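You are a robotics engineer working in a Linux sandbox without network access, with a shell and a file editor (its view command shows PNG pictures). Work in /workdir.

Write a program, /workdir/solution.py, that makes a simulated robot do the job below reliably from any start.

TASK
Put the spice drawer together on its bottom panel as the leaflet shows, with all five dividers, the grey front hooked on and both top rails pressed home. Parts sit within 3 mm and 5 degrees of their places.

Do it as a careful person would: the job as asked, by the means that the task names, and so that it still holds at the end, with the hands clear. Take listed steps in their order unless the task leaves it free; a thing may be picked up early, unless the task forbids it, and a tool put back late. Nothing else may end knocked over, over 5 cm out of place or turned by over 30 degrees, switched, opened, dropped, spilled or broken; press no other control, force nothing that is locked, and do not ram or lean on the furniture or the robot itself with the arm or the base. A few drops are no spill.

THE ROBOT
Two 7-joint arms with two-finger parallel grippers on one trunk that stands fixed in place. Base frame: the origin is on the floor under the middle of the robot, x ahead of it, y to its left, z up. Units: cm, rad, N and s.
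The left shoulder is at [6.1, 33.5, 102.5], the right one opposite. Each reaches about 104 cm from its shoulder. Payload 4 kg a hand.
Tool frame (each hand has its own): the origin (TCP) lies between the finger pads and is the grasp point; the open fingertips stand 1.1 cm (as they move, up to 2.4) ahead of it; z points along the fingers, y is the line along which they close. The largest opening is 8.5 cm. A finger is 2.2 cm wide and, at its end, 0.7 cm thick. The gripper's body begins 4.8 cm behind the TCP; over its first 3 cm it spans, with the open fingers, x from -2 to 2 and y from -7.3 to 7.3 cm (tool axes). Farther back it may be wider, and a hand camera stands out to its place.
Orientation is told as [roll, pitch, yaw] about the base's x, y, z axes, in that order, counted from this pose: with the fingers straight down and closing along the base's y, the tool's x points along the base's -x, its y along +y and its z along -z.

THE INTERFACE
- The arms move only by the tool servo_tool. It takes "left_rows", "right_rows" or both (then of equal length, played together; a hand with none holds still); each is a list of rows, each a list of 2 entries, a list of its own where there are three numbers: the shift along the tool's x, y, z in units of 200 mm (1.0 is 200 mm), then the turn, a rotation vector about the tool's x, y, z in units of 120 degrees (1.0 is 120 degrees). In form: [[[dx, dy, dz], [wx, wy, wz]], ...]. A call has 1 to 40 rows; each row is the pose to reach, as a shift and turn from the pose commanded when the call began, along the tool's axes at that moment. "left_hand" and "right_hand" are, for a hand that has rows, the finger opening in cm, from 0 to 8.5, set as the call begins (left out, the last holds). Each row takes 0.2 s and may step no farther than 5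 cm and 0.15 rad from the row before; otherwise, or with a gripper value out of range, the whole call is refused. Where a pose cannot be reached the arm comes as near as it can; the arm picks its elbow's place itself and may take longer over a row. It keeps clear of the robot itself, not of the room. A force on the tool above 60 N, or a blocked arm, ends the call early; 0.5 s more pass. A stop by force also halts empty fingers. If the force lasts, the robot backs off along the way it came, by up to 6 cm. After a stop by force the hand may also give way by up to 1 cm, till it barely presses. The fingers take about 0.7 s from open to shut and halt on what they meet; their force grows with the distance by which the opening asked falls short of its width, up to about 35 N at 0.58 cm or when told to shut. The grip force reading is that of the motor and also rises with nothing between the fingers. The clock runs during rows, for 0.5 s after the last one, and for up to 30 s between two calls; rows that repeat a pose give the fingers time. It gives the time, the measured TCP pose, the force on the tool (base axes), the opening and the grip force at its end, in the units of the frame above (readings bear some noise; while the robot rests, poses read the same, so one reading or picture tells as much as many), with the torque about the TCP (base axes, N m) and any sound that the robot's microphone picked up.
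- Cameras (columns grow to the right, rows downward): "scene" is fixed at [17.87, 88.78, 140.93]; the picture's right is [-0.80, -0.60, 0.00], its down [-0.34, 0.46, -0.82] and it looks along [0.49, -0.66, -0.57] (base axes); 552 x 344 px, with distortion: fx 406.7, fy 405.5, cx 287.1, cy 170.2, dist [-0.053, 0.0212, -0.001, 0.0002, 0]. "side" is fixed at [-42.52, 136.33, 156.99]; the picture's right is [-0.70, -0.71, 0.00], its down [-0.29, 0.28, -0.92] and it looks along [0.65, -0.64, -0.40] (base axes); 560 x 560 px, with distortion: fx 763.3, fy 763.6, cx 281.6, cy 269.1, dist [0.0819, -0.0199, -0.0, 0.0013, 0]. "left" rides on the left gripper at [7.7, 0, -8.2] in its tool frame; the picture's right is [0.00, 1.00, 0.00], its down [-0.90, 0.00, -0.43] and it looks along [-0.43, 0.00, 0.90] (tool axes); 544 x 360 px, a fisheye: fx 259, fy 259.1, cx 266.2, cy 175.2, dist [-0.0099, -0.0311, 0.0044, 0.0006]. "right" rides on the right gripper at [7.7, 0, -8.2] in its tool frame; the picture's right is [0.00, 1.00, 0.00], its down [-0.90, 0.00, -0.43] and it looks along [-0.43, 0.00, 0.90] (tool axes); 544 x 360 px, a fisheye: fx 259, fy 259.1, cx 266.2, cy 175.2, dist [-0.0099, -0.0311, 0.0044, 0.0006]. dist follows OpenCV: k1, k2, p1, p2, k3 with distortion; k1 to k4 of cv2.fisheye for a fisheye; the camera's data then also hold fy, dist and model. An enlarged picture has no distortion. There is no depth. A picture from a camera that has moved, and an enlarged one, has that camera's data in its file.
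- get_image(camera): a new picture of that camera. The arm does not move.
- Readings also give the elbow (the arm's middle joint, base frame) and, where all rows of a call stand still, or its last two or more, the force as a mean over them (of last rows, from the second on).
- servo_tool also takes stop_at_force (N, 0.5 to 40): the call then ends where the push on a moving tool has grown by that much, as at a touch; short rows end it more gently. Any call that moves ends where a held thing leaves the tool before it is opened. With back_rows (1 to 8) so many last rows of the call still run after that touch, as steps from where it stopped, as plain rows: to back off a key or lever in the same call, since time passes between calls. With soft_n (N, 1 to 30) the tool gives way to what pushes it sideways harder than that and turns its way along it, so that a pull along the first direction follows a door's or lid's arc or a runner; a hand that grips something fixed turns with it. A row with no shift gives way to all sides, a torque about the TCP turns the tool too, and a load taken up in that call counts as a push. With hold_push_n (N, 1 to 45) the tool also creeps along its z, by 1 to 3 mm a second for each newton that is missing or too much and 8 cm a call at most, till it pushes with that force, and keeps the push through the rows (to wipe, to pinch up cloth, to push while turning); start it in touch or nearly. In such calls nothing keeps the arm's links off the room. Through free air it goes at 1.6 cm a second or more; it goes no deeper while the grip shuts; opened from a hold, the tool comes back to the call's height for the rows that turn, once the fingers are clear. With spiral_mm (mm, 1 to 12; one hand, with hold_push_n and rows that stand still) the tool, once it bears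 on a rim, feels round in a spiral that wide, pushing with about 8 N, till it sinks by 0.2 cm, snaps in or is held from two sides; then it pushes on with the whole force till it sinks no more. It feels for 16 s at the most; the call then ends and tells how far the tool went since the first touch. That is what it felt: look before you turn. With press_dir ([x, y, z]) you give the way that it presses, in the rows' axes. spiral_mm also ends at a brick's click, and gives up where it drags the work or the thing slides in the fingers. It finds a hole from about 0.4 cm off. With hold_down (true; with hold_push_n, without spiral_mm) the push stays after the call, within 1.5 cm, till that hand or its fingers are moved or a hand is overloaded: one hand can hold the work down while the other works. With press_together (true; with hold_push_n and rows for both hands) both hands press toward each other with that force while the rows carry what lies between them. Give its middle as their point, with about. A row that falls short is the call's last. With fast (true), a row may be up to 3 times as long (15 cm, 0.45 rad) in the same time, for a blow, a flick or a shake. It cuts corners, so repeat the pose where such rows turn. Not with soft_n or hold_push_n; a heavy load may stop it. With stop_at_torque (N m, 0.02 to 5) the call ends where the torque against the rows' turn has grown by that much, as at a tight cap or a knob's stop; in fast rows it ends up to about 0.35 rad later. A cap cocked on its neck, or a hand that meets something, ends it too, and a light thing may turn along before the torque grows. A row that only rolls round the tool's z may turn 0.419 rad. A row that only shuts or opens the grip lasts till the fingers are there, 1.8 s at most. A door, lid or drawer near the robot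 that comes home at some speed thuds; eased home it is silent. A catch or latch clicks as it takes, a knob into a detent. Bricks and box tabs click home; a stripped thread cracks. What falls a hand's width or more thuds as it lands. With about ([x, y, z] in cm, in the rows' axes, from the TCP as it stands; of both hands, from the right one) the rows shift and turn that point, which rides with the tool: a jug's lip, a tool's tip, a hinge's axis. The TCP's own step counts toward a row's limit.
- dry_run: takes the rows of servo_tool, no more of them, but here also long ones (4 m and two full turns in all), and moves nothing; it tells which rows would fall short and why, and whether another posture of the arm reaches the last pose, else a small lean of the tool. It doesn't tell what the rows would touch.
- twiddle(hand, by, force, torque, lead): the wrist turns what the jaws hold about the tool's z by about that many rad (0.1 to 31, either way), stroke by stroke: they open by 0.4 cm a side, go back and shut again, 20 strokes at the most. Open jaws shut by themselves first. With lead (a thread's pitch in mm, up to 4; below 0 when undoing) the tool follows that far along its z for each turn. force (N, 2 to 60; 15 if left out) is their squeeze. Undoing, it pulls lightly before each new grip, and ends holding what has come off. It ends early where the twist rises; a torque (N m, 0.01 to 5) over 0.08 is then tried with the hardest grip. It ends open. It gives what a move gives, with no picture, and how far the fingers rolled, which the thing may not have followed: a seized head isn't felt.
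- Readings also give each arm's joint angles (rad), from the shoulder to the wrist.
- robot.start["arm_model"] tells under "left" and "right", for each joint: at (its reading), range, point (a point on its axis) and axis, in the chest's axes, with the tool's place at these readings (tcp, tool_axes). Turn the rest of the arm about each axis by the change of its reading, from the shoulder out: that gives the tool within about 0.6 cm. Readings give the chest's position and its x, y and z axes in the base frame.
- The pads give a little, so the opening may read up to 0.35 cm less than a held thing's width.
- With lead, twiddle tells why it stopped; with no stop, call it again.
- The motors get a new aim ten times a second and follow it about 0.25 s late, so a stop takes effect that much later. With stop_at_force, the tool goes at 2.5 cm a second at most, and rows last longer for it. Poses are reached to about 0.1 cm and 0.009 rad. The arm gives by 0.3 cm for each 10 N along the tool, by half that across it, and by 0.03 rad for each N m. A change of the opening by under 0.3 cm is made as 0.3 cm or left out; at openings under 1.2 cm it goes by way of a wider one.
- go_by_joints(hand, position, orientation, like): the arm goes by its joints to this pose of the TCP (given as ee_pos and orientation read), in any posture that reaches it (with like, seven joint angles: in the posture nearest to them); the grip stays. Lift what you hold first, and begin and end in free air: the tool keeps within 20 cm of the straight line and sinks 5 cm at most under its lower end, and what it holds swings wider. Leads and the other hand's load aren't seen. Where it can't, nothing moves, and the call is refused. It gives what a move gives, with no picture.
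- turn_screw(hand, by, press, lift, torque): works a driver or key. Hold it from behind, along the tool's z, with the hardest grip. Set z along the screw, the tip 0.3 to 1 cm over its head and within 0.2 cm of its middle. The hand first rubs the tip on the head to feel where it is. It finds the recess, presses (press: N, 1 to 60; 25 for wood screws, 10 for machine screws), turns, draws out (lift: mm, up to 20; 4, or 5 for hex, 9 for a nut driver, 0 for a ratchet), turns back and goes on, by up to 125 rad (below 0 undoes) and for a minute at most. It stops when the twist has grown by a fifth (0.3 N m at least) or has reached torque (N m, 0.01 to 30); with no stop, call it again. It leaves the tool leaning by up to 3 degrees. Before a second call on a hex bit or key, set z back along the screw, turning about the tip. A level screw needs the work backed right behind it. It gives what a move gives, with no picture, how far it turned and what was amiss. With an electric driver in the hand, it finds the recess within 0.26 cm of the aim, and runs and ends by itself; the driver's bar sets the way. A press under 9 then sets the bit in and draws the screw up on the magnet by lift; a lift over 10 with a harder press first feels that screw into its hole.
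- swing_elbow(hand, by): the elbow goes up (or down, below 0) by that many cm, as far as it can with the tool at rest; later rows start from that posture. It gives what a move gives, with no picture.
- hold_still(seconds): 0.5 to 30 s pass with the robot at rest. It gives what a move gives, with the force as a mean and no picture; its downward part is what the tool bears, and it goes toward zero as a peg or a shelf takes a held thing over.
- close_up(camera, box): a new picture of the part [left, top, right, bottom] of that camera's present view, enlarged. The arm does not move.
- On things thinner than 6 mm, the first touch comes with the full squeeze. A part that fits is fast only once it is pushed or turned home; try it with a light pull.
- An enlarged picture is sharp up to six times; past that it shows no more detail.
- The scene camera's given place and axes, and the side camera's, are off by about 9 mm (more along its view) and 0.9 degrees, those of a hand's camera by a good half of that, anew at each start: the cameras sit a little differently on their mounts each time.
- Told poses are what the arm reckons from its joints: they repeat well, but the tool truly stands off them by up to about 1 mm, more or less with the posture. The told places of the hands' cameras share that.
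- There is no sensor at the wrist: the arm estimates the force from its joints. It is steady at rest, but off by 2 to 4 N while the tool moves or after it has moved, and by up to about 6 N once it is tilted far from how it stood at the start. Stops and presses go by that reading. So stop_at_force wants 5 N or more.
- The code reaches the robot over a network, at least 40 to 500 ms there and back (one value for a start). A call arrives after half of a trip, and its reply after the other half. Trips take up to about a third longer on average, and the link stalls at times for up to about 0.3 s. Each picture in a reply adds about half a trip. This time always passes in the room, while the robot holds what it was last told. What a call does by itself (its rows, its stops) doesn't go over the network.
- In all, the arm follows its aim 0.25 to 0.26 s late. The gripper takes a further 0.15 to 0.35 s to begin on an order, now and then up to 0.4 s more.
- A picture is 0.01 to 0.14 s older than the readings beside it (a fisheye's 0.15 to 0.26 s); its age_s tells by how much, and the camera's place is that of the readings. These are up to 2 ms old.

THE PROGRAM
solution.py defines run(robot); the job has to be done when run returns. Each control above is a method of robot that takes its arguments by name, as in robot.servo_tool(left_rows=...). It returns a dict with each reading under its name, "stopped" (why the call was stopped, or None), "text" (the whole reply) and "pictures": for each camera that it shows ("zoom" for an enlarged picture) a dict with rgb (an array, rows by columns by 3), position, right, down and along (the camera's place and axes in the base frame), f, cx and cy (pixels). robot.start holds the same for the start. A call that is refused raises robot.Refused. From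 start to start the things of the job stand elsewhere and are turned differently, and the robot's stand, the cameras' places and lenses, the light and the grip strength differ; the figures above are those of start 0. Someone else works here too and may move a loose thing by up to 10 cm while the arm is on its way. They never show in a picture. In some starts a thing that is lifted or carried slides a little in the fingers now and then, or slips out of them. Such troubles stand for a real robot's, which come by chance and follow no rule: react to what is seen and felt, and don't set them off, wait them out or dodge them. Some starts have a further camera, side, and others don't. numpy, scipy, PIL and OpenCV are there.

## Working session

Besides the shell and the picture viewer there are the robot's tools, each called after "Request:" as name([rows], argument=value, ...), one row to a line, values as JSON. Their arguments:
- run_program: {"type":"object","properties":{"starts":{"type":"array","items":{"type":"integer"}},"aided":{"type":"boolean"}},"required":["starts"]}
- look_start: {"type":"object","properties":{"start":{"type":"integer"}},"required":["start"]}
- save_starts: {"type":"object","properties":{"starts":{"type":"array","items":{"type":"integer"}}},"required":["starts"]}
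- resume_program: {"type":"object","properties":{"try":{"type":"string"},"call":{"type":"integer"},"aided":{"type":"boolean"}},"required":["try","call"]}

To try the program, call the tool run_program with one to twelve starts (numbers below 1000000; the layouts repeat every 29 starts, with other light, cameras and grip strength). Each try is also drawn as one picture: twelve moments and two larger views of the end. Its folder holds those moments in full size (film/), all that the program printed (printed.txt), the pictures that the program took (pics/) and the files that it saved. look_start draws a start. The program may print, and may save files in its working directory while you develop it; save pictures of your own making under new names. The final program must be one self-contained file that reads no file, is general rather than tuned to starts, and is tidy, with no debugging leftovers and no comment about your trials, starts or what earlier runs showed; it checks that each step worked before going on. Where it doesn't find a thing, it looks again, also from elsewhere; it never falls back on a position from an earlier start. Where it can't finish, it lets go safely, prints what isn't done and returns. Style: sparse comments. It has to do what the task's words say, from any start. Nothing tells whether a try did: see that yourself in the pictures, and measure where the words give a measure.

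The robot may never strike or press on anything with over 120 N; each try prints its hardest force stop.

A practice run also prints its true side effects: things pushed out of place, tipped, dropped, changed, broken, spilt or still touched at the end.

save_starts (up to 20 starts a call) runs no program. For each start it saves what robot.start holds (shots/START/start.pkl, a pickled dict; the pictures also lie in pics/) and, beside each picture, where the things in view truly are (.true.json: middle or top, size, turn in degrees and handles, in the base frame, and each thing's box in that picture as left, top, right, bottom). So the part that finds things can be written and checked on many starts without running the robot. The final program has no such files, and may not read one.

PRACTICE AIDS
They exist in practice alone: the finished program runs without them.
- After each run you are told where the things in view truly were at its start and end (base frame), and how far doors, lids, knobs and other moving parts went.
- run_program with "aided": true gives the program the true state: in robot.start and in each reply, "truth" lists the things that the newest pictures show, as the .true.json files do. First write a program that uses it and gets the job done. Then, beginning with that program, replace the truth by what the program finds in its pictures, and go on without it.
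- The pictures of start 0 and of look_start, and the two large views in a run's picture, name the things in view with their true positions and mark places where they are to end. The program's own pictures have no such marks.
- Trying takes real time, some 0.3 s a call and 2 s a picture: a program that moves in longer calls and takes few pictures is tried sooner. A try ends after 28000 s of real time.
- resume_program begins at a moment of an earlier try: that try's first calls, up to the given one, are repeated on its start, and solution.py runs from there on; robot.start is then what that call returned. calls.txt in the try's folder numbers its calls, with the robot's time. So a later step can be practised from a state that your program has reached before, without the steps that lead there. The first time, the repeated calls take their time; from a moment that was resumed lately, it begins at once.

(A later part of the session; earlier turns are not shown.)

Request:
run_program(starts=[29,32,38,47], aided=true)

```text
start 29: the program ran to its end; ended at 31 s after 13 calls; force stops 0; side effects: none; picture: runs/013_start29/film.png
truly, at the start (base frame, cm): drawer bottom middle [71.1, 12.6, 75.2], turned -90.0 degrees; drawer side middle [74.6, 47.0, 78.0], turned -93.0 degrees; drawer end middle [74.4, 42.7, 77.6], turned 87.0 degrees; dark divider middle [73.5, -8.3, 77.3], turned -89.0 degrees; drawer side middle [74.2, 38.3, 78.0], turned 87.0 degrees; drawer end middle [74.1, 34.0, 77.6], turned -93.0 degrees; dark divider middle [73.6, -15.7, 77.3], turned -89.0 degrees; light divider middle [73.5, -4.6, 77.3], turned -89.0 degrees; light divider middle [73.5, -12.0, 77.3], turned -89.0 degrees; light divider middle [73.6, -19.4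, 77.3], turned -89.0 degrees; grey shaker front middle [74.2, 61.1, 78.4], turned -100.0 degrees; walnut top rail middle [77.9, -24.5, 74.6], turned -92.0 degrees; walnut top rail middle [78.9, -29.7, 74.6], turned -92.0 degrees
truly, at the end (base frame, cm): drawer bottom middle [71.1, 12.6, 75.2], turned -90.0 degrees; drawer side middle [74.6, 47.0, 78.0], turned -93.0 degrees; drawer end middle [74.4, 42.7, 77.6], turned 87.0 degrees; dark divider middle [73.5, -8.3, 77.3], turned -89.0 degrees; drawer side middle [74.2, 38.3, 78.0], turned 87.0 degrees; drawer end middle [74.1, 34.0, 77.6], turned -93.0 degrees; dark divider middle [73.6, -15.7, 77.3], turned -89.0 degrees; light divider middle [73.5, -4.6, 77.3], turned -89.0 degrees; light divider middle [73.5, -12.0, 77.3], turned -89.0 degrees; light divider middle [73.6, -19.4, 77.3], turned -89.0 degrees; grey shaker front middle [74.2, 61.1, 78.4], turned -100.0 degrees; walnut top rail middle [77.9, -24.5, 74.6], turned -92.0 degrees; walnut top rail middle [78.9, -29.7, 74.6], turned -92.0 degrees; board rack middle [74.3, 40.5, 75.1], turned -93.0 degrees; divider rack middle [73.5, -12.0, 75.1], turned -89.0 degrees; drawer leaflet middle [99.7, 15.0, 87.3], turned -88.0 degrees

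start 32: the program ran to its end; ended at 32 s after 13 calls; force stops 0; side effects: none; picture: runs/013_start32/film.png
truly, at the start (base frame, cm): drawer bottom middle [66.6, 29.1, 75.2], turned 176.0 degrees; drawer side middle [71.2, 59.5, 78.0], turned -87.0 degrees; drawer end middle [71.4, 55.1, 77.6], turned 93.0 degrees; dark divider middle [71.8, 4.2, 77.3], turned -94.0 degrees; drawer side middle [71.6, 50.8, 78.0], turned 93.0 degrees; drawer end middle [71.8, 46.5, 77.6], turned -87.0 degrees; dark divider middle [71.2, -3.2, 77.3], turned -94.0 degrees; light divider middle [72.1, 7.9, 77.3], turned -94.0 degrees; light divider middle [71.5, 0.5, 77.3], turned -94.0 degrees; light divider middle [70.9, -6.9, 77.3], turned -94.0 degrees; grey shaker front middle [82.2, 74.0, 78.4], turned -73.0 degrees; walnut top rail middle [77.6, -14.4, 74.6], turned -94.0 degrees; walnut top rail middle [73.5, -19.9, 74.6], turned -85.0 degrees
truly, at the end (base frame, cm): drawer bottom middle [66.6, 29.1, 75.2], turned 176.0 degrees; drawer side middle [71.2, 59.5, 78.0], turned -87.0 degrees; drawer end middle [71.4, 55.1, 77.6], turned 93.0 degrees; dark divider middle [71.8, 4.2, 77.3], turned -94.0 degrees; drawer side middle [71.6, 50.8, 78.0], turned 93.0 degrees; drawer end middle [71.8, 46.5, 77.6], turned -87.0 degrees; dark divider middle [71.2, -3.2, 77.3], turned -94.0 degrees; light divider middle [72.1, 7.9, 77.3], turned -94.0 degrees; light divider middle [71.5, 0.5, 77.3], turned -94.0 degrees; light divider middle [70.9, -6.9, 77.3], turned -94.0 degrees; grey shaker front middle [82.2, 74.0, 78.4], turned -73.0 degrees; walnut top rail middle [77.6, -14.4, 74.6], turned -94.0 degrees; walnut top rail middle [73.5, -19.9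, 74.6], turned -85.0 degrees; divider rack middle [71.5, 0.5, 75.1], turned -94.0 degrees; maple clamping caul middle [70.2, -58.2, 90.4], turned 89.0 degrees; drawer leaflet middle [97.2, 25.6, 87.3], turned -98.0 degrees

start 38: the program ran to its end; ended at 32 s after 13 calls; force stops 0; side effects: none; picture: runs/013_start38/film.png
truly, at the start (base frame, cm): drawer bottom middle [60.1, 27.1, 75.2], turned -170.0 degrees; drawer side middle [60.1, 60.7, 78.0], turned -66.0 degrees; drawer end middle [61.8, 56.7, 77.6], turned 114.0 degrees; dark divider middle [62.2, 4.8, 77.3], turned -92.0 degrees; drawer side middle [63.6, 52.8, 78.0], turned 114.0 degrees; drawer end middle [65.4, 48.8, 77.6], turned -66.0 degrees; dark divider middle [61.9, -2.6, 77.3], turned -92.0 degrees; light divider middle [62.3, 8.5, 77.3], turned -92.0 degrees; light divider middle [62.0, 1.1, 77.3], turned -92.0 degrees; light divider middle [61.7, -6.3, 77.3], turned -92.0 degrees; grey shaker front middle [67.0, 75.0, 78.4], turned -90.0 degrees; walnut top rail middle [61.0, -15.0, 74.6], turned -87.0 degrees; walnut top rail middle [66.5, -23.5, 74.6], turned -73.0 degrees; board rack middle [62.7, 54.8, 75.1], turned -66.0 degrees; divider rack middle [62.0, 1.1, 75.1], turned -92.0 degrees; drawer leaflet middle [93.7, 23.3, 87.3], turned -86.0 degrees
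truly, at the end (base frame, cm): drawer bottom middle [60.1, 27.1, 75.2], turned -170.0 degrees; drawer side middle [60.1, 60.7, 78.0], turned -66.0 degrees; drawer end middle [61.8, 56.7, 77.6], turned 114.0 degrees; dark divider middle [62.2, 4.8, 77.3], turned -92.0 degrees; drawer side middle [63.6, 52.8, 78.0], turned 114.0 degrees; drawer end middle [65.4, 48.8, 77.6], turned -66.0 degrees; dark divider middle [61.9, -2.6, 77.3], turned -92.0 degrees; light divider middle [62.3, 8.5, 77.3], turned -92.0 degrees; light divider middle [62.0, 1.1, 77.3], turned -92.0 degrees; light divider middle [61.7, -6.3, 77.3], turned -92.0 degrees; grey shaker front middle [67.0, 75.0, 78.4], turned -90.0 degrees; walnut top rail middle [61.0, -15.0, 74.6], turned -87.0 degrees; walnut top rail middle [66.5, -23.5, 74.6], turned -73.0 degrees; divider rack middle [62.0, 1.1, 75.1], turned -92.0 degrees; maple clamping caul middle [65.2, -58.3, 90.4], turned 89.0 degrees; drawer leaflet middle [93.7, 23.3, 87.3], turned -86.0 degrees

start 47: the program ran to its end; ended at 34 s after 13 calls; force stops 0; side effects: none; picture: runs/013_start47/film.png
truly, at the start (base frame, cm): drawer bottom middle [70.8, 24.9, 75.2], turned -85.0 degrees; drawer side middle [74.9, 57.7, 78.0], turned -96.0 degrees; drawer end middle [74.5, 53.4, 77.6], turned 84.0 degrees; dark divider middle [68.0, 4.1, 77.3], turned -91.0 degrees; drawer side middle [74.0, 49.0, 78.0], turned 84.0 degrees; drawer end middle [73.5, 44.7, 77.6], turned -96.0 degrees; dark divider middle [67.8, -3.3, 77.3], turned -91.0 degrees; light divider middle [68.1, 7.8, 77.3], turned -91.0 degrees; light divider middle [67.9, 0.4, 77.3], turned -91.0 degrees; light divider middle [67.7, -7.0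, 77.3], turned -91.0 degrees; grey shaker front middle [71.3, 70.6, 78.4], turned -107.0 degrees; walnut top rail middle [67.6, -14.1, 74.6], turned -82.0 degrees; walnut top rail middle [74.5, -23.3, 74.6], turned -111.0 degrees
truly, at the end (base frame, cm): drawer bottom middle [70.8, 24.9, 75.2], turned -85.0 degrees; drawer side middle [74.9, 57.7, 78.0], turned -96.0 degrees; drawer end middle [74.5, 53.4, 77.6], turned 84.0 degrees; dark divider middle [68.0, 4.1, 77.3], turned -91.0 degrees; drawer side middle [74.0, 49.0, 78.0], turned 84.0 degrees; drawer end middle [73.5, 44.7, 77.6], turned -96.0 degrees; dark divider middle [67.8, -3.3, 77.3], turned -91.0 degrees; light divider middle [68.1, 7.8, 77.3], turned -91.0 degrees; light divider middle [67.9, 0.4, 77.3], turned -91.0 degrees; light divider middle [67.7, -7.0, 77.3], turned -91.0 degrees; grey shaker front middle [71.3, 70.6, 78.4], turned -107.0 degrees; walnut top rail middle [67.6, -14.1, 74.6], turned -82.0 degrees; walnut top rail middle [74.5, -23.3, 74.6], turned -111.0 degrees; divider rack middle [67.9, 0.4, 75.1], turned -91.0 degrees; maple clamping caul middle [75.2, -58.3, 90.4], turned 89.0 degrees; drawer leaflet middle [98.8, 19.5, 87.3], turned -86.0 degrees
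```

```bash
cd /workdir; ls -la --time-style=full-iso runs/*/log.pkl | tail -4
```

```text
-rw-r--r-- 1 agent agent  5636218 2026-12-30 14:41:48.766522145 +0000 runs/013_start29/log.pkl
-rw-r--r-- 1 agent agent  5636220 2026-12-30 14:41:48.056355910 +0000 runs/013_start32/log.pkl
-rw-r--r-- 1 agent agent  5636502 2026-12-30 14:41:48.877064914 +0000 runs/013_start38/log.pkl
-rw-r--r-- 1 agent agent  5636226 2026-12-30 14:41:49.850638480 +0000 runs/013_start47/log.pkl
```

Request:
run_program(starts=[30,31,33,35,37,40,42,50,52,53,55,56], aided=true)

```text
start 30: the program ran to its end; ended at 30 s after 15 calls; force stops 0; side effects: none; picture: runs/014_start30/film.png
truly, at the start (base frame, cm): drawer bottom middle [64.2, 19.6, 75.2], turned -100.0 degrees; drawer side middle [61.6, 53.1, 78.0], turned -87.0 degrees; drawer end middle [61.8, 48.8, 77.6], turned 93.0 degrees; dark divider middle [64.3, -2.6, 77.3], turned -89.0 degrees; drawer side middle [62.0, 44.4, 78.0], turned 93.0 degrees; drawer end middle [62.2, 40.1, 77.6], turned -87.0 degrees; dark divider middle [64.5, -10.0, 77.3], turned -89.0 degrees; light divider middle [64.2, 1.1, 77.3], turned -89.0 degrees; light divider middle [64.4, -6.3, 77.3], turned -89.0 degrees; light divider middle [64.6, -13.7, 77.3], turned -89.0 degrees; grey shaker front middle [63.3, 63.8, 78.4], turned 93.0 degrees; walnut top rail middle [60.5, -18.9, 74.6], turned -88.0 degrees; walnut top rail middle [62.4, -28.2, 74.6], turned -116.0 degrees; divider rack middle [64.4, -6.3, 75.1], turned -89.0 degrees; board rack middle [61.9, 46.6, 75.1], turned -87.0 degrees; drawer leaflet middle [90.0, 29.3, 87.3], turned -89.0 degrees
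truly, at the end (base frame, cm): drawer bottom middle [64.2, 19.6, 75.2], turned -100.0 degrees; drawer side middle [61.6, 53.1, 78.0], turned -87.0 degrees; drawer end middle [61.8, 48.8, 77.6], turned 93.0 degrees; dark divider middle [64.3, -2.6, 77.3], turned -89.0 degrees; drawer side middle [62.0, 44.4, 78.0], turned 93.0 degrees; drawer end middle [62.2, 40.1, 77.6], turned -87.0 degrees; dark divider middle [64.5, -10.0, 77.3], turned -89.0 degrees; light divider middle [64.2, 1.1, 77.3], turned -89.0 degrees; light divider middle [64.4, -6.3, 77.3], turned -89.0 degrees; light divider middle [64.6, -13.7, 77.3], turned -89.0 degrees; grey shaker front middle [63.3, 63.8, 78.4], turned 93.0 degrees; walnut top rail middle [60.5, -18.9, 74.6], turned -88.0 degrees; walnut top rail middle [62.4, -28.2, 74.6], turned -116.0 degrees; drawer leaflet middle [90.0, 29.3, 87.3], turned -89.0 degrees; divider rack middle [64.4, -6.3, 75.1], turned -89.0 degrees; board rack middle [61.9, 46.6, 75.1], turned -87.0 degrees

start 31: the program ran to its end; ended at 28 s after 13 calls; force stops 0; side effects: none; picture: runs/014_start31/film.png
truly, at the start (base frame, cm): drawer bottom middle [65.0, 9.3, 75.2], turned -84.0 degrees; drawer side middle [64.4, 41.5, 78.0], turned -94.0 degrees; drawer end middle [64.2, 37.2, 77.6], turned 86.0 degrees; dark divider middle [57.8, -11.9, 77.3], turned -93.0 degrees; drawer side middle [63.9, 32.8, 78.0], turned 86.0 degrees; drawer end middle [63.6, 28.5, 77.6], turned -94.0 degrees; dark divider middle [57.5, -19.3, 77.3], turned -93.0 degrees; light divider middle [58.0, -8.2, 77.3], turned -93.0 degrees; light divider middle [57.6, -15.6, 77.3], turned -93.0 degrees; light divider middle [57.3, -23.0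, 77.3], turned -93.0 degrees; grey shaker front middle [65.1, 50.8, 78.4], turned -82.0 degrees; walnut top rail middle [66.2, -28.3, 74.6], turned -88.0 degrees; walnut top rail middle [67.2, -34.4, 74.6], turned 93.0 degrees; divider rack middle [57.6, -15.6, 75.1], turned -93.0 degrees; board rack middle [64.0, 35.0, 75.1], turned -94.0 degrees; drawer leaflet middle [92.2, -0.3, 87.3], turned -90.0 degrees
truly, at the end (base frame, cm): drawer bottom middle [65.0, 9.3, 75.2], turned -84.0 degrees; drawer side middle [64.4, 41.5, 78.0], turned -94.0 degrees; drawer end middle [64.2, 37.2, 77.6], turned 86.0 degrees; dark divider middle [57.8, -11.9, 77.3], turned -93.0 degrees; drawer side middle [63.9, 32.8, 78.0], turned 86.0 degrees; drawer end middle [63.6, 28.5, 77.6], turned -94.0 degrees; dark divider middle [57.5, -19.3, 77.3], turned -93.0 degrees; light divider middle [58.0, -8.2, 77.3], turned -93.0 degrees; light divider middle [57.6, -15.6, 77.3], turned -93.0 degrees; light divider middle [57.3, -23.0, 77.3], turned -93.0 degrees; grey shaker front middle [65.1, 50.8, 78.4], turned -82.0 degrees; walnut top rail middle [66.2, -28.3, 74.6], turned -88.0 degrees; walnut top rail middle [67.2, -34.4, 74.6], turned 93.0 degrees; board rack middle [64.0, 35.0, 75.1], turned -94.0 degrees; divider rack middle [57.6, -15.6, 75.1], turned -93.0 degrees; drawer leaflet middle [92.2, -0.3, 87.3], turned -90.0 degrees

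start 33: the program ran to its end; ended at 29 s after 13 calls; force stops 0; side effects: none; picture: runs/014_start33/film.png
truly, at the start (base frame, cm): drawer bottom middle [65.0, 12.8, 75.2], turned 91.0 degrees; drawer side middle [62.3, 47.9, 78.0], turned -107.0 degrees; drawer end middle [61.0, 43.7, 77.6], turned 73.0 degrees; dark divider middle [66.4, -7.9, 77.3], turned -94.0 degrees; drawer side middle [59.7, 39.6, 78.0], turned 73.0 degrees; drawer end middle [58.5, 35.4, 77.6], turned -107.0 degrees; dark divider middle [65.9, -15.3, 77.3], turned -94.0 degrees; light divider middle [66.7, -4.2, 77.3], turned -94.0 degrees; light divider middle [66.2, -11.6, 77.3], turned -94.0 degrees; light divider middle [65.7, -19.0, 77.3], turned -94.0 degrees; grey shaker front middle [67.3, 65.3, 78.4], turned -71.0 degrees; walnut top rail middle [57.5, -25.8, 74.6], turned -90.0 degrees; walnut top rail middle [68.9, -30.3, 74.6], turned 93.0 degrees; divider rack middle [66.2, -11.6, 75.1], turned -94.0 degrees; board rack middle [60.4, 41.7, 75.1], turned -107.0 degrees
truly, at the end (base frame, cm): drawer bottom middle [65.0, 12.8, 75.2], turned 91.0 degrees; drawer side middle [62.3, 47.9, 78.0], turned -107.0 degrees; drawer end middle [61.0, 43.7, 77.6], turned 73.0 degrees; dark divider middle [66.4, -7.9, 77.3], turned -94.0 degrees; drawer side middle [59.7, 39.6, 78.0], turned 73.0 degrees; drawer end middle [58.5, 35.4, 77.6], turned -107.0 degrees; dark divider middle [65.9, -15.3, 77.3], turned -94.0 degrees; light divider middle [66.7, -4.2, 77.3], turned -94.0 degrees; light divider middle [66.2, -11.6, 77.3], turned -94.0 degrees; light divider middle [65.7, -19.0, 77.3], turned -94.0 degrees; grey shaker front middle [67.3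, 65.3, 78.4], turned -71.0 degrees; walnut top rail middle [57.5, -25.8, 74.6], turned -90.0 degrees; walnut top rail middle [68.9, -30.3, 74.6], turned 93.0 degrees; board rack middle [60.4, 41.7, 75.1], turned -107.0 degrees; drawer leaflet middle [90.0, 7.2, 87.3], turned -93.0 degrees; divider rack middle [66.2, -11.6, 75.1], turned -94.0 degrees

start 35: the program ran to its end; ended at 33 s after 15 calls; force stops 0; side effects: none; picture: runs/014_start35/film.png
truly, at the start (base frame, cm): drawer bottom middle [66.5, 14.5, 75.2], turned -100.0 degrees; drawer side middle [72.5, 46.8, 78.0], turned -93.0 degrees; drawer end middle [72.2, 42.4, 77.6], turned 87.0 degrees; dark divider middle [66.8, -8.9, 77.3], turned -90.0 degrees; drawer side middle [72.0, 38.1, 78.0], turned 87.0 degrees; drawer end middle [71.8, 33.7, 77.6], turned -93.0 degrees; dark divider middle [66.8, -16.3, 77.3], turned -90.0 degrees; light divider middle [66.8, -5.2, 77.3], turned -90.0 degrees; light divider middle [66.8, -12.6, 77.3], turned -90.0 degrees; light divider middle [66.8, -20.0, 77.3], turned -90.0 degrees; grey shaker front middle [85.6, 55.7, 78.4], turned -84.0 degrees; walnut top rail middle [73.3, -25.2, 74.6], turned -87.0 degrees; walnut top rail middle [65.4, -29.7, 74.6], turned -89.0 degrees; divider rack middle [66.8, -12.6, 75.1], turned -90.0 degrees; board rack middle [72.1, 40.3, 75.1], turned -93.0 degrees
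truly, at the end (base frame, cm): drawer bottom middle [66.5, 14.5, 75.2], turned -100.0 degrees; drawer side middle [72.5, 46.8, 78.0], turned -93.0 degrees; drawer end middle [72.2, 42.4, 77.6], turned 87.0 degrees; dark divider middle [66.8, -8.9, 77.3], turned -90.0 degrees; drawer side middle [72.0, 38.1, 78.0], turned 87.0 degrees; drawer end middle [71.8, 33.7, 77.6], turned -93.0 degrees; dark divider middle [66.8, -16.3, 77.3], turned -90.0 degrees; light divider middle [66.8, -5.2, 77.3], turned -90.0 degrees; light divider middle [66.8, -12.6, 77.3], turned -90.0 degrees; light divider middle [66.8, -20.0, 77.3], turned -90.0 degrees; grey shaker front middle [85.6, 55.7, 78.4], turned -84.0 degrees; walnut top rail middle [73.3, -25.2, 74.6], turned -87.0 degrees; walnut top rail middle [65.4, -29.7, 74.6], turned -89.0 degrees; board rack middle [72.1, 40.3, 75.1], turned -93.0 degrees; drawer leaflet middle [96.7, 10.2, 87.3], turned -84.0 degrees; divider rack middle [66.8, -12.6, 75.1], turned -90.0 degrees

start 37: the program ran to its end; ended at 29 s after 13 calls; force stops 0; side effects: none; picture: runs/014_start37/film.png
truly, at the start (base frame, cm): drawer bottom middle [58.8, 17.2, 75.2], turned 171.0 degrees; drawer side middle [59.5, 51.8, 78.0], turned -87.0 degrees; drawer end middle [59.7, 47.5, 77.6], turned 93.0 degrees; dark divider middle [63.1, -5.1, 77.3], turned -96.0 degrees; drawer side middle [59.9, 43.1, 78.0], turned 93.0 degrees; drawer end middle [60.1, 38.8, 77.6], turned -87.0 degrees; dark divider middle [62.3, -12.5, 77.3], turned -96.0 degrees; light divider middle [63.4, -1.4, 77.3], turned -96.0 degrees; light divider middle [62.7, -8.8, 77.3], turned -96.0 degrees; light divider middle [61.9, -16.1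, 77.3], turned -96.0 degrees; grey shaker front middle [62.4, 68.1, 78.4], turned -99.0 degrees; walnut top rail middle [60.6, -23.7, 74.6], turned 94.0 degrees; walnut top rail middle [67.4, -29.8, 74.6], turned -90.0 degrees; divider rack middle [62.7, -8.8, 75.1], turned -96.0 degrees; drawer leaflet middle [86.1, 10.7, 87.3], turned -91.0 degrees; maple clamping caul middle [60.2, -68.2, 90.4], turned 89.0 degrees
truly, at the end (base frame, cm): drawer bottom middle [58.8, 17.2, 75.2], turned 171.0 degrees; drawer side middle [59.5, 51.8, 78.0], turned -87.0 degrees; drawer end middle [59.7, 47.5, 77.6], turned 93.0 degrees; dark divider middle [63.1, -5.1, 77.3], turned -96.0 degrees; drawer side middle [59.9, 43.1, 78.0], turned 93.0 degrees; drawer end middle [60.1, 38.8, 77.6], turned -87.0 degrees; dark divider middle [62.3, -12.5, 77.3], turned -96.0 degrees; light divider middle [63.4, -1.4, 77.3], turned -96.0 degrees; light divider middle [62.7, -8.8, 77.3], turned -96.0 degrees; light divider middle [61.9, -16.1, 77.3], turned -96.0 degrees; grey shaker front middle [62.4, 68.1, 78.4], turned -99.0 degrees; walnut top rail middle [60.6, -23.7, 74.6], turned 94.0 degrees; walnut top rail middle [67.4, -29.8, 74.6], turned -90.0 degrees; drawer leaflet middle [86.1, 10.7, 87.3], turned -91.0 degrees; board rack middle [59.8, 45.3, 75.1], turned -87.0 degrees; divider rack middle [62.7, -8.8, 75.1], turned -96.0 degrees

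start 40: the program ran to its end; ended at 29 s after 13 calls; force stops 0; side effects: none; picture: runs/014_start40/film.png
truly, at the start (base frame, cm): drawer bottom middle [72.7, 14.9, 75.2], turned 11.0 degrees; drawer side middle [69.9, 48.1, 78.0], turned -91.0 degrees; drawer end middle [69.8, 43.7, 77.6], turned 89.0 degrees; dark divider middle [73.3, -7.9, 77.3], turned -94.0 degrees; drawer side middle [69.7, 39.4, 78.0], turned 89.0 degrees; drawer end middle [69.7, 35.0, 77.6], turned -91.0 degrees; dark divider middle [72.8, -15.3, 77.3], turned -94.0 degrees; light divider middle [73.6, -4.2, 77.3], turned -94.0 degrees; light divider middle [73.1, -11.6, 77.3], turned -94.0 degrees; light divider middle [72.6, -19.0, 77.3], turned -94.0 degrees; grey shaker front middle [74.3, 62.7, 78.4], turned -81.0 degrees; walnut top rail middle [74.5, -24.0, 74.6], turned -90.0 degrees; walnut top rail middle [69.5, -33.2, 74.6], turned 116.0 degrees; divider rack middle [73.1, -11.6, 75.1], turned -94.0 degrees; board rack middle [69.8, 41.5, 75.1], turned -91.0 degrees
truly, at the end (base frame, cm): drawer bottom middle [72.7, 14.9, 75.2], turned 11.0 degrees; drawer side middle [69.9, 48.1, 78.0], turned -91.0 degrees; drawer end middle [69.8, 43.7, 77.6], turned 89.0 degrees; dark divider middle [73.3, -7.9, 77.3], turned -94.0 degrees; drawer side middle [69.7, 39.4, 78.0], turned 89.0 degrees; drawer end middle [69.7, 35.0, 77.6], turned -91.0 degrees; dark divider middle [72.8, -15.3, 77.3], turned -94.0 degrees; light divider middle [73.6, -4.2, 77.3], turned -94.0 degrees; light divider middle [73.1, -11.6, 77.3], turned -94.0 degrees; light divider middle [72.6, -19.0, 77.3], turned -94.0 degrees; grey shaker front middle [74.3,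 62.7, 78.4], turned -81.0 degrees; walnut top rail middle [74.5, -24.0, 74.6], turned -90.0 degrees; walnut top rail middle [69.5, -33.2, 74.6], turned 116.0 degrees; board rack middle [69.8, 41.5, 75.1], turned -91.0 degrees; divider rack middle [73.1, -11.6, 75.1], turned -94.0 degrees; drawer leaflet middle [99.8, 20.1, 87.3], turned -86.0 degrees

start 42: the program ran to its end; ended at 33 s after 16 calls; force stops 0; side effects: none; picture: runs/014_start42/film.png
truly, at the start (base frame, cm): drawer bottom middle [72.0, 19.4, 75.2], turned 0.0 degrees; drawer side middle [65.6, 51.4, 78.0], turned -88.0 degrees; drawer end middle [65.8, 47.1, 77.6], turned 92.0 degrees; dark divider middle [72.6, -2.4, 77.3], turned -90.0 degrees; drawer side middle [65.9, 42.8, 78.0], turned 92.0 degrees; drawer end middle [66.1, 38.4, 77.6], turned -88.0 degrees; dark divider middle [72.7, -9.8, 77.3], turned -90.0 degrees; light divider middle [72.6, 1.3, 77.3], turned -90.0 degrees; light divider middle [72.6, -6.1, 77.3], turned -90.0 degrees; light divider middle [72.7, -13.5, 77.3], turned -90.0 degrees; grey shaker front middle [64.2, 64.0, 78.4], turned 113.0 degrees; walnut top rail middle [70.9, -18.1, 74.6], turned -88.0 degrees; walnut top rail middle [72.2, -26.5, 74.6], turned 77.0 degrees; divider rack middle [72.6, -6.1, 75.1], turned -90.0 degrees
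truly, at the end (base frame, cm): drawer bottom middle [72.0, 19.4, 75.2], turned 0.0 degrees; drawer side middle [65.6, 51.4, 78.0], turned -88.0 degrees; drawer end middle [65.8, 47.1, 77.6], turned 92.0 degrees; dark divider middle [72.6, -2.4, 77.3], turned -90.0 degrees; drawer side middle [65.9, 42.8, 78.0], turned 92.0 degrees; drawer end middle [66.1, 38.4, 77.6], turned -88.0 degrees; dark divider middle [72.7, -9.8, 77.3], turned -90.0 degrees; light divider middle [72.6, 1.3, 77.3], turned -90.0 degrees; light divider middle [72.6, -6.1, 77.3], turned -90.0 degrees; light divider middle [72.7, -13.5, 77.3], turned -90.0 degrees; grey shaker front middle [64.2, 64.0, 78.4], turned 113.0 degrees; walnut top rail middle [70.9, -18.1, 74.6], turned -88.0 degrees; walnut top rail middle [72.2, -26.5, 74.6], turned 77.0 degrees; board rack middle [65.8, 44.9, 75.1], turned -88.0 degrees; divider rack middle [72.6, -6.1, 75.1], turned -90.0 degrees; maple clamping caul middle [70.2, -63.3, 90.4], turned 89.0 degrees

start 50: the program ran to its end; ended at 26 s after 13 calls; force stops 0; side effects: none; picture: runs/014_start50/film.png
truly, at the start (base frame, cm): drawer bottom middle [55.2, 13.9, 75.2], turned 95.0 degrees; drawer side middle [60.7, 46.5, 78.0], turned -90.0 degrees; drawer end middle [60.7, 42.1, 77.6], turned 90.0 degrees; dark divider middle [55.9, -6.7, 77.3], turned -91.0 degrees; drawer side middle [60.7, 37.8, 78.0], turned 90.0 degrees; drawer end middle [60.6, 33.4, 77.6], turned -90.0 degrees; dark divider middle [55.8, -14.1, 77.3], turned -91.0 degrees; light divider middle [56.0, -3.0, 77.3], turned -91.0 degrees; light divider middle [55.9, -10.4, 77.3], turned -91.0 degrees; light divider middle [55.7, -17.8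, 77.3], turned -91.0 degrees; grey shaker front middle [65.1, 63.6, 78.4], turned -78.0 degrees; walnut top rail middle [59.2, -23.1, 74.6], turned -90.0 degrees; walnut top rail middle [69.2, -30.9, 74.6], turned -97.0 degrees; maple clamping caul middle [60.2, -68.2, 90.4], turned 89.0 degrees; maple clamping caul middle [67.2, -68.7, 90.4], turned 89.0 degrees; divider rack middle [55.9, -10.4, 75.1], turned -91.0 degrees
truly, at the end (base frame, cm): drawer bottom middle [55.2, 13.9, 75.2], turned 95.0 degrees; drawer side middle [60.7, 46.5, 78.0], turned -90.0 degrees; drawer end middle [60.7, 42.1, 77.6], turned 90.0 degrees; dark divider middle [55.9, -6.7, 77.3], turned -91.0 degrees; drawer side middle [60.7, 37.8, 78.0], turned 90.0 degrees; drawer end middle [60.6, 33.4, 77.6], turned -90.0 degrees; dark divider middle [55.8, -14.1, 77.3], turned -91.0 degrees; light divider middle [56.0, -3.0, 77.3], turned -91.0 degrees; light divider middle [55.9, -10.4, 77.3], turned -91.0 degrees; light divider middle [55.7, -17.8, 77.3], turned -91.0 degrees; grey shaker front middle [65.1, 63.6, 78.4], turned -78.0 degrees; walnut top rail middle [59.2, -23.1, 74.6], turned -90.0 degrees; walnut top rail middle [69.2, -30.9, 74.6], turned -97.0 degrees; board rack middle [60.7, 39.9, 75.1], turned -90.0 degrees; drawer leaflet middle [88.2, 11.5, 87.3], turned -90.0 degrees; maple clamping caul middle [60.2, -68.2, 90.4], turned 89.0 degrees

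start 52: the program ran to its end; ended at 30 s after 13 calls; force stops 0; side effects: none; picture: runs/014_start52/film.png
truly, at the start (base frame, cm): drawer bottom middle [69.6, 34.0, 75.2], turned -82.0 degrees; drawer side middle [69.6, 66.5, 78.0], turned -100.0 degrees; drawer end middle [68.8, 62.2, 77.6], turned 80.0 degrees; dark divider middle [69.6, 7.5, 77.3], turned -92.0 degrees; drawer side middle [68.0, 57.9, 78.0], turned 80.0 degrees; drawer end middle [67.2, 53.6, 77.6], turned -100.0 degrees; dark divider middle [69.3, 0.1, 77.3], turned -92.0 degrees; light divider middle [69.8, 11.2, 77.3], turned -92.0 degrees; light divider middle [69.5, 3.8, 77.3], turned -92.0 degrees; light divider middle [69.2, -3.6, 77.3], turned -92.0 degrees; grey shaker front middle [69.1, 80.5, 78.4], turned 72.0 degrees; walnut top rail middle [73.1, -10.7, 74.6], turned -96.0 degrees; walnut top rail middle [71.1, -18.5, 74.6], turned 84.0 degrees; divider rack middle [69.5, 3.8, 75.1], turned -92.0 degrees; maple clamping caul middle [70.2, -53.3, 90.4], turned 89.0 degrees
truly, at the end (base frame, cm): drawer bottom middle [69.6, 34.0, 75.2], turned -82.0 degrees; drawer side middle [69.6, 66.5, 78.0], turned -100.0 degrees; drawer end middle [68.8, 62.2, 77.6], turned 80.0 degrees; dark divider middle [69.6, 7.5, 77.3], turned -92.0 degrees; drawer side middle [68.0, 57.9, 78.0], turned 80.0 degrees; drawer end middle [67.2, 53.6, 77.6], turned -100.0 degrees; dark divider middle [69.3, 0.1, 77.3], turned -92.0 degrees; light divider middle [69.8, 11.2, 77.3], turned -92.0 degrees; light divider middle [69.5, 3.8, 77.3], turned -92.0 degrees; light divider middle [69.2, -3.6, 77.3], turned -92.0 degrees; grey shaker front middle [69.1, 80.5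, 78.4], turned 72.0 degrees; walnut top rail middle [73.1, -10.7, 74.6], turned -96.0 degrees; walnut top rail middle [71.1, -18.5, 74.6], turned 84.0 degrees; divider rack middle [69.5, 3.8, 75.1], turned -92.0 degrees; maple clamping caul middle [70.2, -53.3, 90.4], turned 89.0 degrees; maple clamping caul middle [77.1, -53.7, 90.4], turned 89.0 degrees

start 53: the program ran to its end; ended at 29 s after 13 calls; force stops 0; side effects: none; picture: runs/014_start53/film.png
truly, at the start (base frame, cm): drawer bottom middle [74.1, 14.6, 75.2], turned 102.0 degrees; drawer side middle [77.4, 47.0, 78.0], turned -92.0 degrees; drawer end middle [77.2, 42.7, 77.6], turned 88.0 degrees; dark divider middle [71.2, -7.1, 77.3], turned -91.0 degrees; drawer side middle [77.0, 38.3, 78.0], turned 88.0 degrees; drawer end middle [76.9, 34.0, 77.6], turned -92.0 degrees; dark divider middle [71.0, -14.5, 77.3], turned -91.0 degrees; light divider middle [71.3, -3.4, 77.3], turned -91.0 degrees; light divider middle [71.1, -10.8, 77.3], turned -91.0 degrees; light divider middle [71.0, -18.2, 77.3], turned -91.0 degrees; grey shaker front middle [84.7, 60.4, 78.4], turned -98.0 degrees; walnut top rail middle [76.7, -24.2, 74.6], turned -84.0 degrees; walnut top rail middle [68.2, -32.9, 74.6], turned -107.0 degrees; divider rack middle [71.1, -10.8, 75.1], turned -91.0 degrees
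truly, at the end (base frame, cm): drawer bottom middle [74.1, 14.6, 75.2], turned 102.0 degrees; drawer side middle [77.4, 47.0, 78.0], turned -92.0 degrees; drawer end middle [77.2, 42.7, 77.6], turned 88.0 degrees; dark divider middle [71.2, -7.1, 77.3], turned -91.0 degrees; drawer side middle [77.0, 38.3, 78.0], turned 88.0 degrees; drawer end middle [76.9, 34.0, 77.6], turned -92.0 degrees; dark divider middle [71.0, -14.5, 77.3], turned -91.0 degrees; light divider middle [71.3, -3.4, 77.3], turned -91.0 degrees; light divider middle [71.1, -10.8, 77.3], turned -91.0 degrees; light divider middle [71.0, -18.2, 77.3], turned -91.0 degrees; grey shaker front middle [84.7, 60.4, 78.4], turned -98.0 degrees; walnut top rail middle [76.7, -24.2, 74.6], turned -84.0 degrees; walnut top rail middle [68.2, -32.9, 74.6], turned -107.0 degrees; board rack middle [77.1, 40.5, 75.1], turned -92.0 degrees; divider rack middle [71.1, -10.8, 75.1], turned -91.0 degrees; drawer leaflet middle [101.4, 14.3, 87.3], turned -89.0 degrees

start 55: the program ran to its end; ended at 32 s after 13 calls; force stops 0; side effects: none; picture: runs/014_start55/film.png
truly, at the start (base frame, cm): drawer bottom middle [57.9, 29.8, 75.2], turned -98.0 degrees; drawer side middle [54.7, 61.0, 78.0], turned -98.0 degrees; drawer end middle [54.1, 56.7, 77.6], turned 82.0 degrees; dark divider middle [56.6, 7.6, 77.3], turned -98.0 degrees; drawer side middle [53.5, 52.4, 78.0], turned 82.0 degrees; drawer end middle [53.0, 48.1, 77.6], turned -98.0 degrees; dark divider middle [55.5, 0.3, 77.3], turned -98.0 degrees; light divider middle [57.1, 11.3, 77.3], turned -98.0 degrees; light divider middle [56.1, 4.0, 77.3], turned -98.0 degrees; light divider middle [55.0, -3.4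, 77.3], turned -98.0 degrees; grey shaker front middle [66.1, 78.4, 78.4], turned 112.0 degrees; walnut top rail middle [67.4, -10.0, 74.6], turned -91.0 degrees; walnut top rail middle [59.1, -16.4, 74.6], turned 76.0 degrees; divider rack middle [56.1, 4.0, 75.1], turned -98.0 degrees; board rack middle [53.8, 54.5, 75.1], turned -98.0 degrees
truly, at the end (base frame, cm): drawer bottom middle [57.9, 29.8, 75.2], turned -98.0 degrees; drawer side middle [54.7, 61.0, 78.0], turned -98.0 degrees; drawer end middle [54.1, 56.7, 77.6], turned 82.0 degrees; dark divider middle [56.6, 7.6, 77.3], turned -98.0 degrees; drawer side middle [53.5, 52.4, 78.0], turned 82.0 degrees; drawer end middle [53.0, 48.1, 77.6], turned -98.0 degrees; dark divider middle [55.5, 0.3, 77.3], turned -98.0 degrees; light divider middle [57.1, 11.3, 77.3], turned -98.0 degrees; light divider middle [56.1, 4.0, 77.3], turned -98.0 degrees; light divider middle [55.0, -3.4, 77.3], turned -98.0 degrees; grey shaker front middle [66.1, 78.4, 78.4], turned 112.0 degrees; walnut top rail middle [67.4, -10.0, 74.6], turned -91.0 degrees; walnut top rail middle [59.1, -16.4, 74.6], turned 76.0 degrees; maple clamping caul middle [60.2, -53.2, 90.4], turned 89.0 degrees; divider rack middle [56.1, 4.0, 75.1], turned -98.0 degrees; drawer leaflet middle [86.2, 25.9, 87.3], turned -82.0 degrees

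start 56: the program ran to its end; ended at 29 s after 13 calls; force stops 0; side effects: none; picture: runs/014_start56/film.png
truly, at the start (base frame, cm): drawer bottom middle [68.2, 20.8, 75.2], turned 91.0 degrees; drawer side middle [72.3, 51.0, 78.0], turned -89.0 degrees; drawer end middle [72.4, 46.7, 77.6], turned 91.0 degrees; dark divider middle [69.2, 0.0, 77.3], turned -86.0 degrees; drawer side middle [72.5, 42.3, 78.0], turned 91.0 degrees; drawer end middle [72.6, 38.0, 77.6], turned -89.0 degrees; dark divider middle [69.7, -7.4, 77.3], turned -86.0 degrees; light divider middle [68.9, 3.7, 77.3], turned -86.0 degrees; light divider middle [69.4, -3.7, 77.3], turned -86.0 degrees; light divider middle [70.0, -11.1, 77.3], turned -86.0 degrees; grey shaker front middle [92.9, 59.1, 78.4], turned -87.0 degrees; walnut top rail middle [72.4, -18.9, 74.6], turned -85.0 degrees; walnut top rail middle [75.9, -24.6, 74.6], turned 96.0 degrees; divider rack middle [69.4, -3.7, 75.1], turned -86.0 degrees
truly, at the end (base frame, cm): drawer bottom middle [68.2, 20.8, 75.2], turned 91.0 degrees; drawer side middle [72.3, 51.0, 78.0], turned -89.0 degrees; drawer end middle [72.4, 46.7, 77.6], turned 91.0 degrees; dark divider middle [69.2, 0.0, 77.3], turned -86.0 degrees; drawer side middle [72.5, 42.3, 78.0], turned 91.0 degrees; drawer end middle [72.6, 38.0, 77.6], turned -89.0 degrees; dark divider middle [69.7, -7.4, 77.3], turned -86.0 degrees; light divider middle [68.9, 3.7, 77.3], turned -86.0 degrees; light divider middle [69.4, -3.7, 77.3], turned -86.0 degrees; light divider middle [70.0, -11.1, 77.3], turned -86.0 degrees; grey shaker front middle [92.9, 59.1, 78.4], turned -87.0 degrees; walnut top rail middle [72.4, -18.9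, 74.6], turned -85.0 degrees; walnut top rail middle [75.9, -24.6, 74.6], turned 96.0 degrees; divider rack middle [69.4, -3.7, 75.1], turned -86.0 degrees; board rack middle [72.5, 44.5, 75.1], turned -89.0 degrees; drawer leaflet middle [100.1, 24.6, 87.3], turned -86.0 degrees
```

```bash
cd /workdir; ls -la --time-style=full-iso runs/014*/log.pkl; python3 - <<'EOF'
import pickle,glob,cv2,numpy as np
for f in sorted(glob.glob('runs/01[34]_*/log.pkl'))[:16]:
    d=pickle.load(open(f,'rb'))
    L={e['name']:e['picture']['rgb'][:,:,::-1] for e in d['log']}
    cv2.imwrite(f.replace('log.pkl','row.png'),np.hstack([L[k] for k in ('l2','l1','l0','r1','r0')]))
rows=[cv2.resize(cv2.imread(f),None,fx=0.72,fy=0.72,interpolation=cv2.INTER_AREA) for f in sorted(glob.glob('runs/01[34]_*/row.png'))]
cv2.imwrite('view/m.png',np.vstack(rows[:7])); cv2.imwrite('view/m2.png',np.vstack(rows[9:]))
EOF
```

```text
-rw-r--r-- 1 agent agent 5636680 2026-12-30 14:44:21.956362401 +0000 runs/014_start30/log.pkl
-rw-r--r-- 1 agent agent 5636486 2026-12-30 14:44:19.904065507 +0000 runs/014_start31/log.pkl
-rw-r--r-- 1 agent agent 5636669 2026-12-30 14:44:03.096207125 +0000 runs/014_start33/log.pkl
-rw-r--r-- 1 agent agent 5636501 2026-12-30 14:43:45.683356290 +0000 runs/014_start35/log.pkl
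-rw-r--r-- 1 agent agent 5636654 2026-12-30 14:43:42.736773592 +0000 runs/014_start37/log.pkl
-rw-r--r-- 1 agent agent 5636509 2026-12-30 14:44:21.407960152 +0000 runs/014_start40/log.pkl
-rw-r--r-- 1 agent agent 5636389 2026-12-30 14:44:05.963928366 +0000 runs/014_start42/log.pkl
-rw-r--r-- 1 agent agent 5636829 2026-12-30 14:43:41.812360708 +0000 runs/014_start50/log.pkl
-rw-r--r-- 1 agent agent 5636380 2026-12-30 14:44:03.894789516 +0000 runs/014_start52/log.pkl
-rw-r--r-- 1 agent agent 5636368 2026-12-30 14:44:20.868069776 +0000 runs/014_start53/log.pkl
-rw-r--r-- 1 agent agent 5636360 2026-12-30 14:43:45.257021345 +0000 runs/014_start55/log.pkl
-rw-r--r-- 1 agent agent 5636392 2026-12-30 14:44:02.764361592 +0000 runs/014_start56/log.pkl
```

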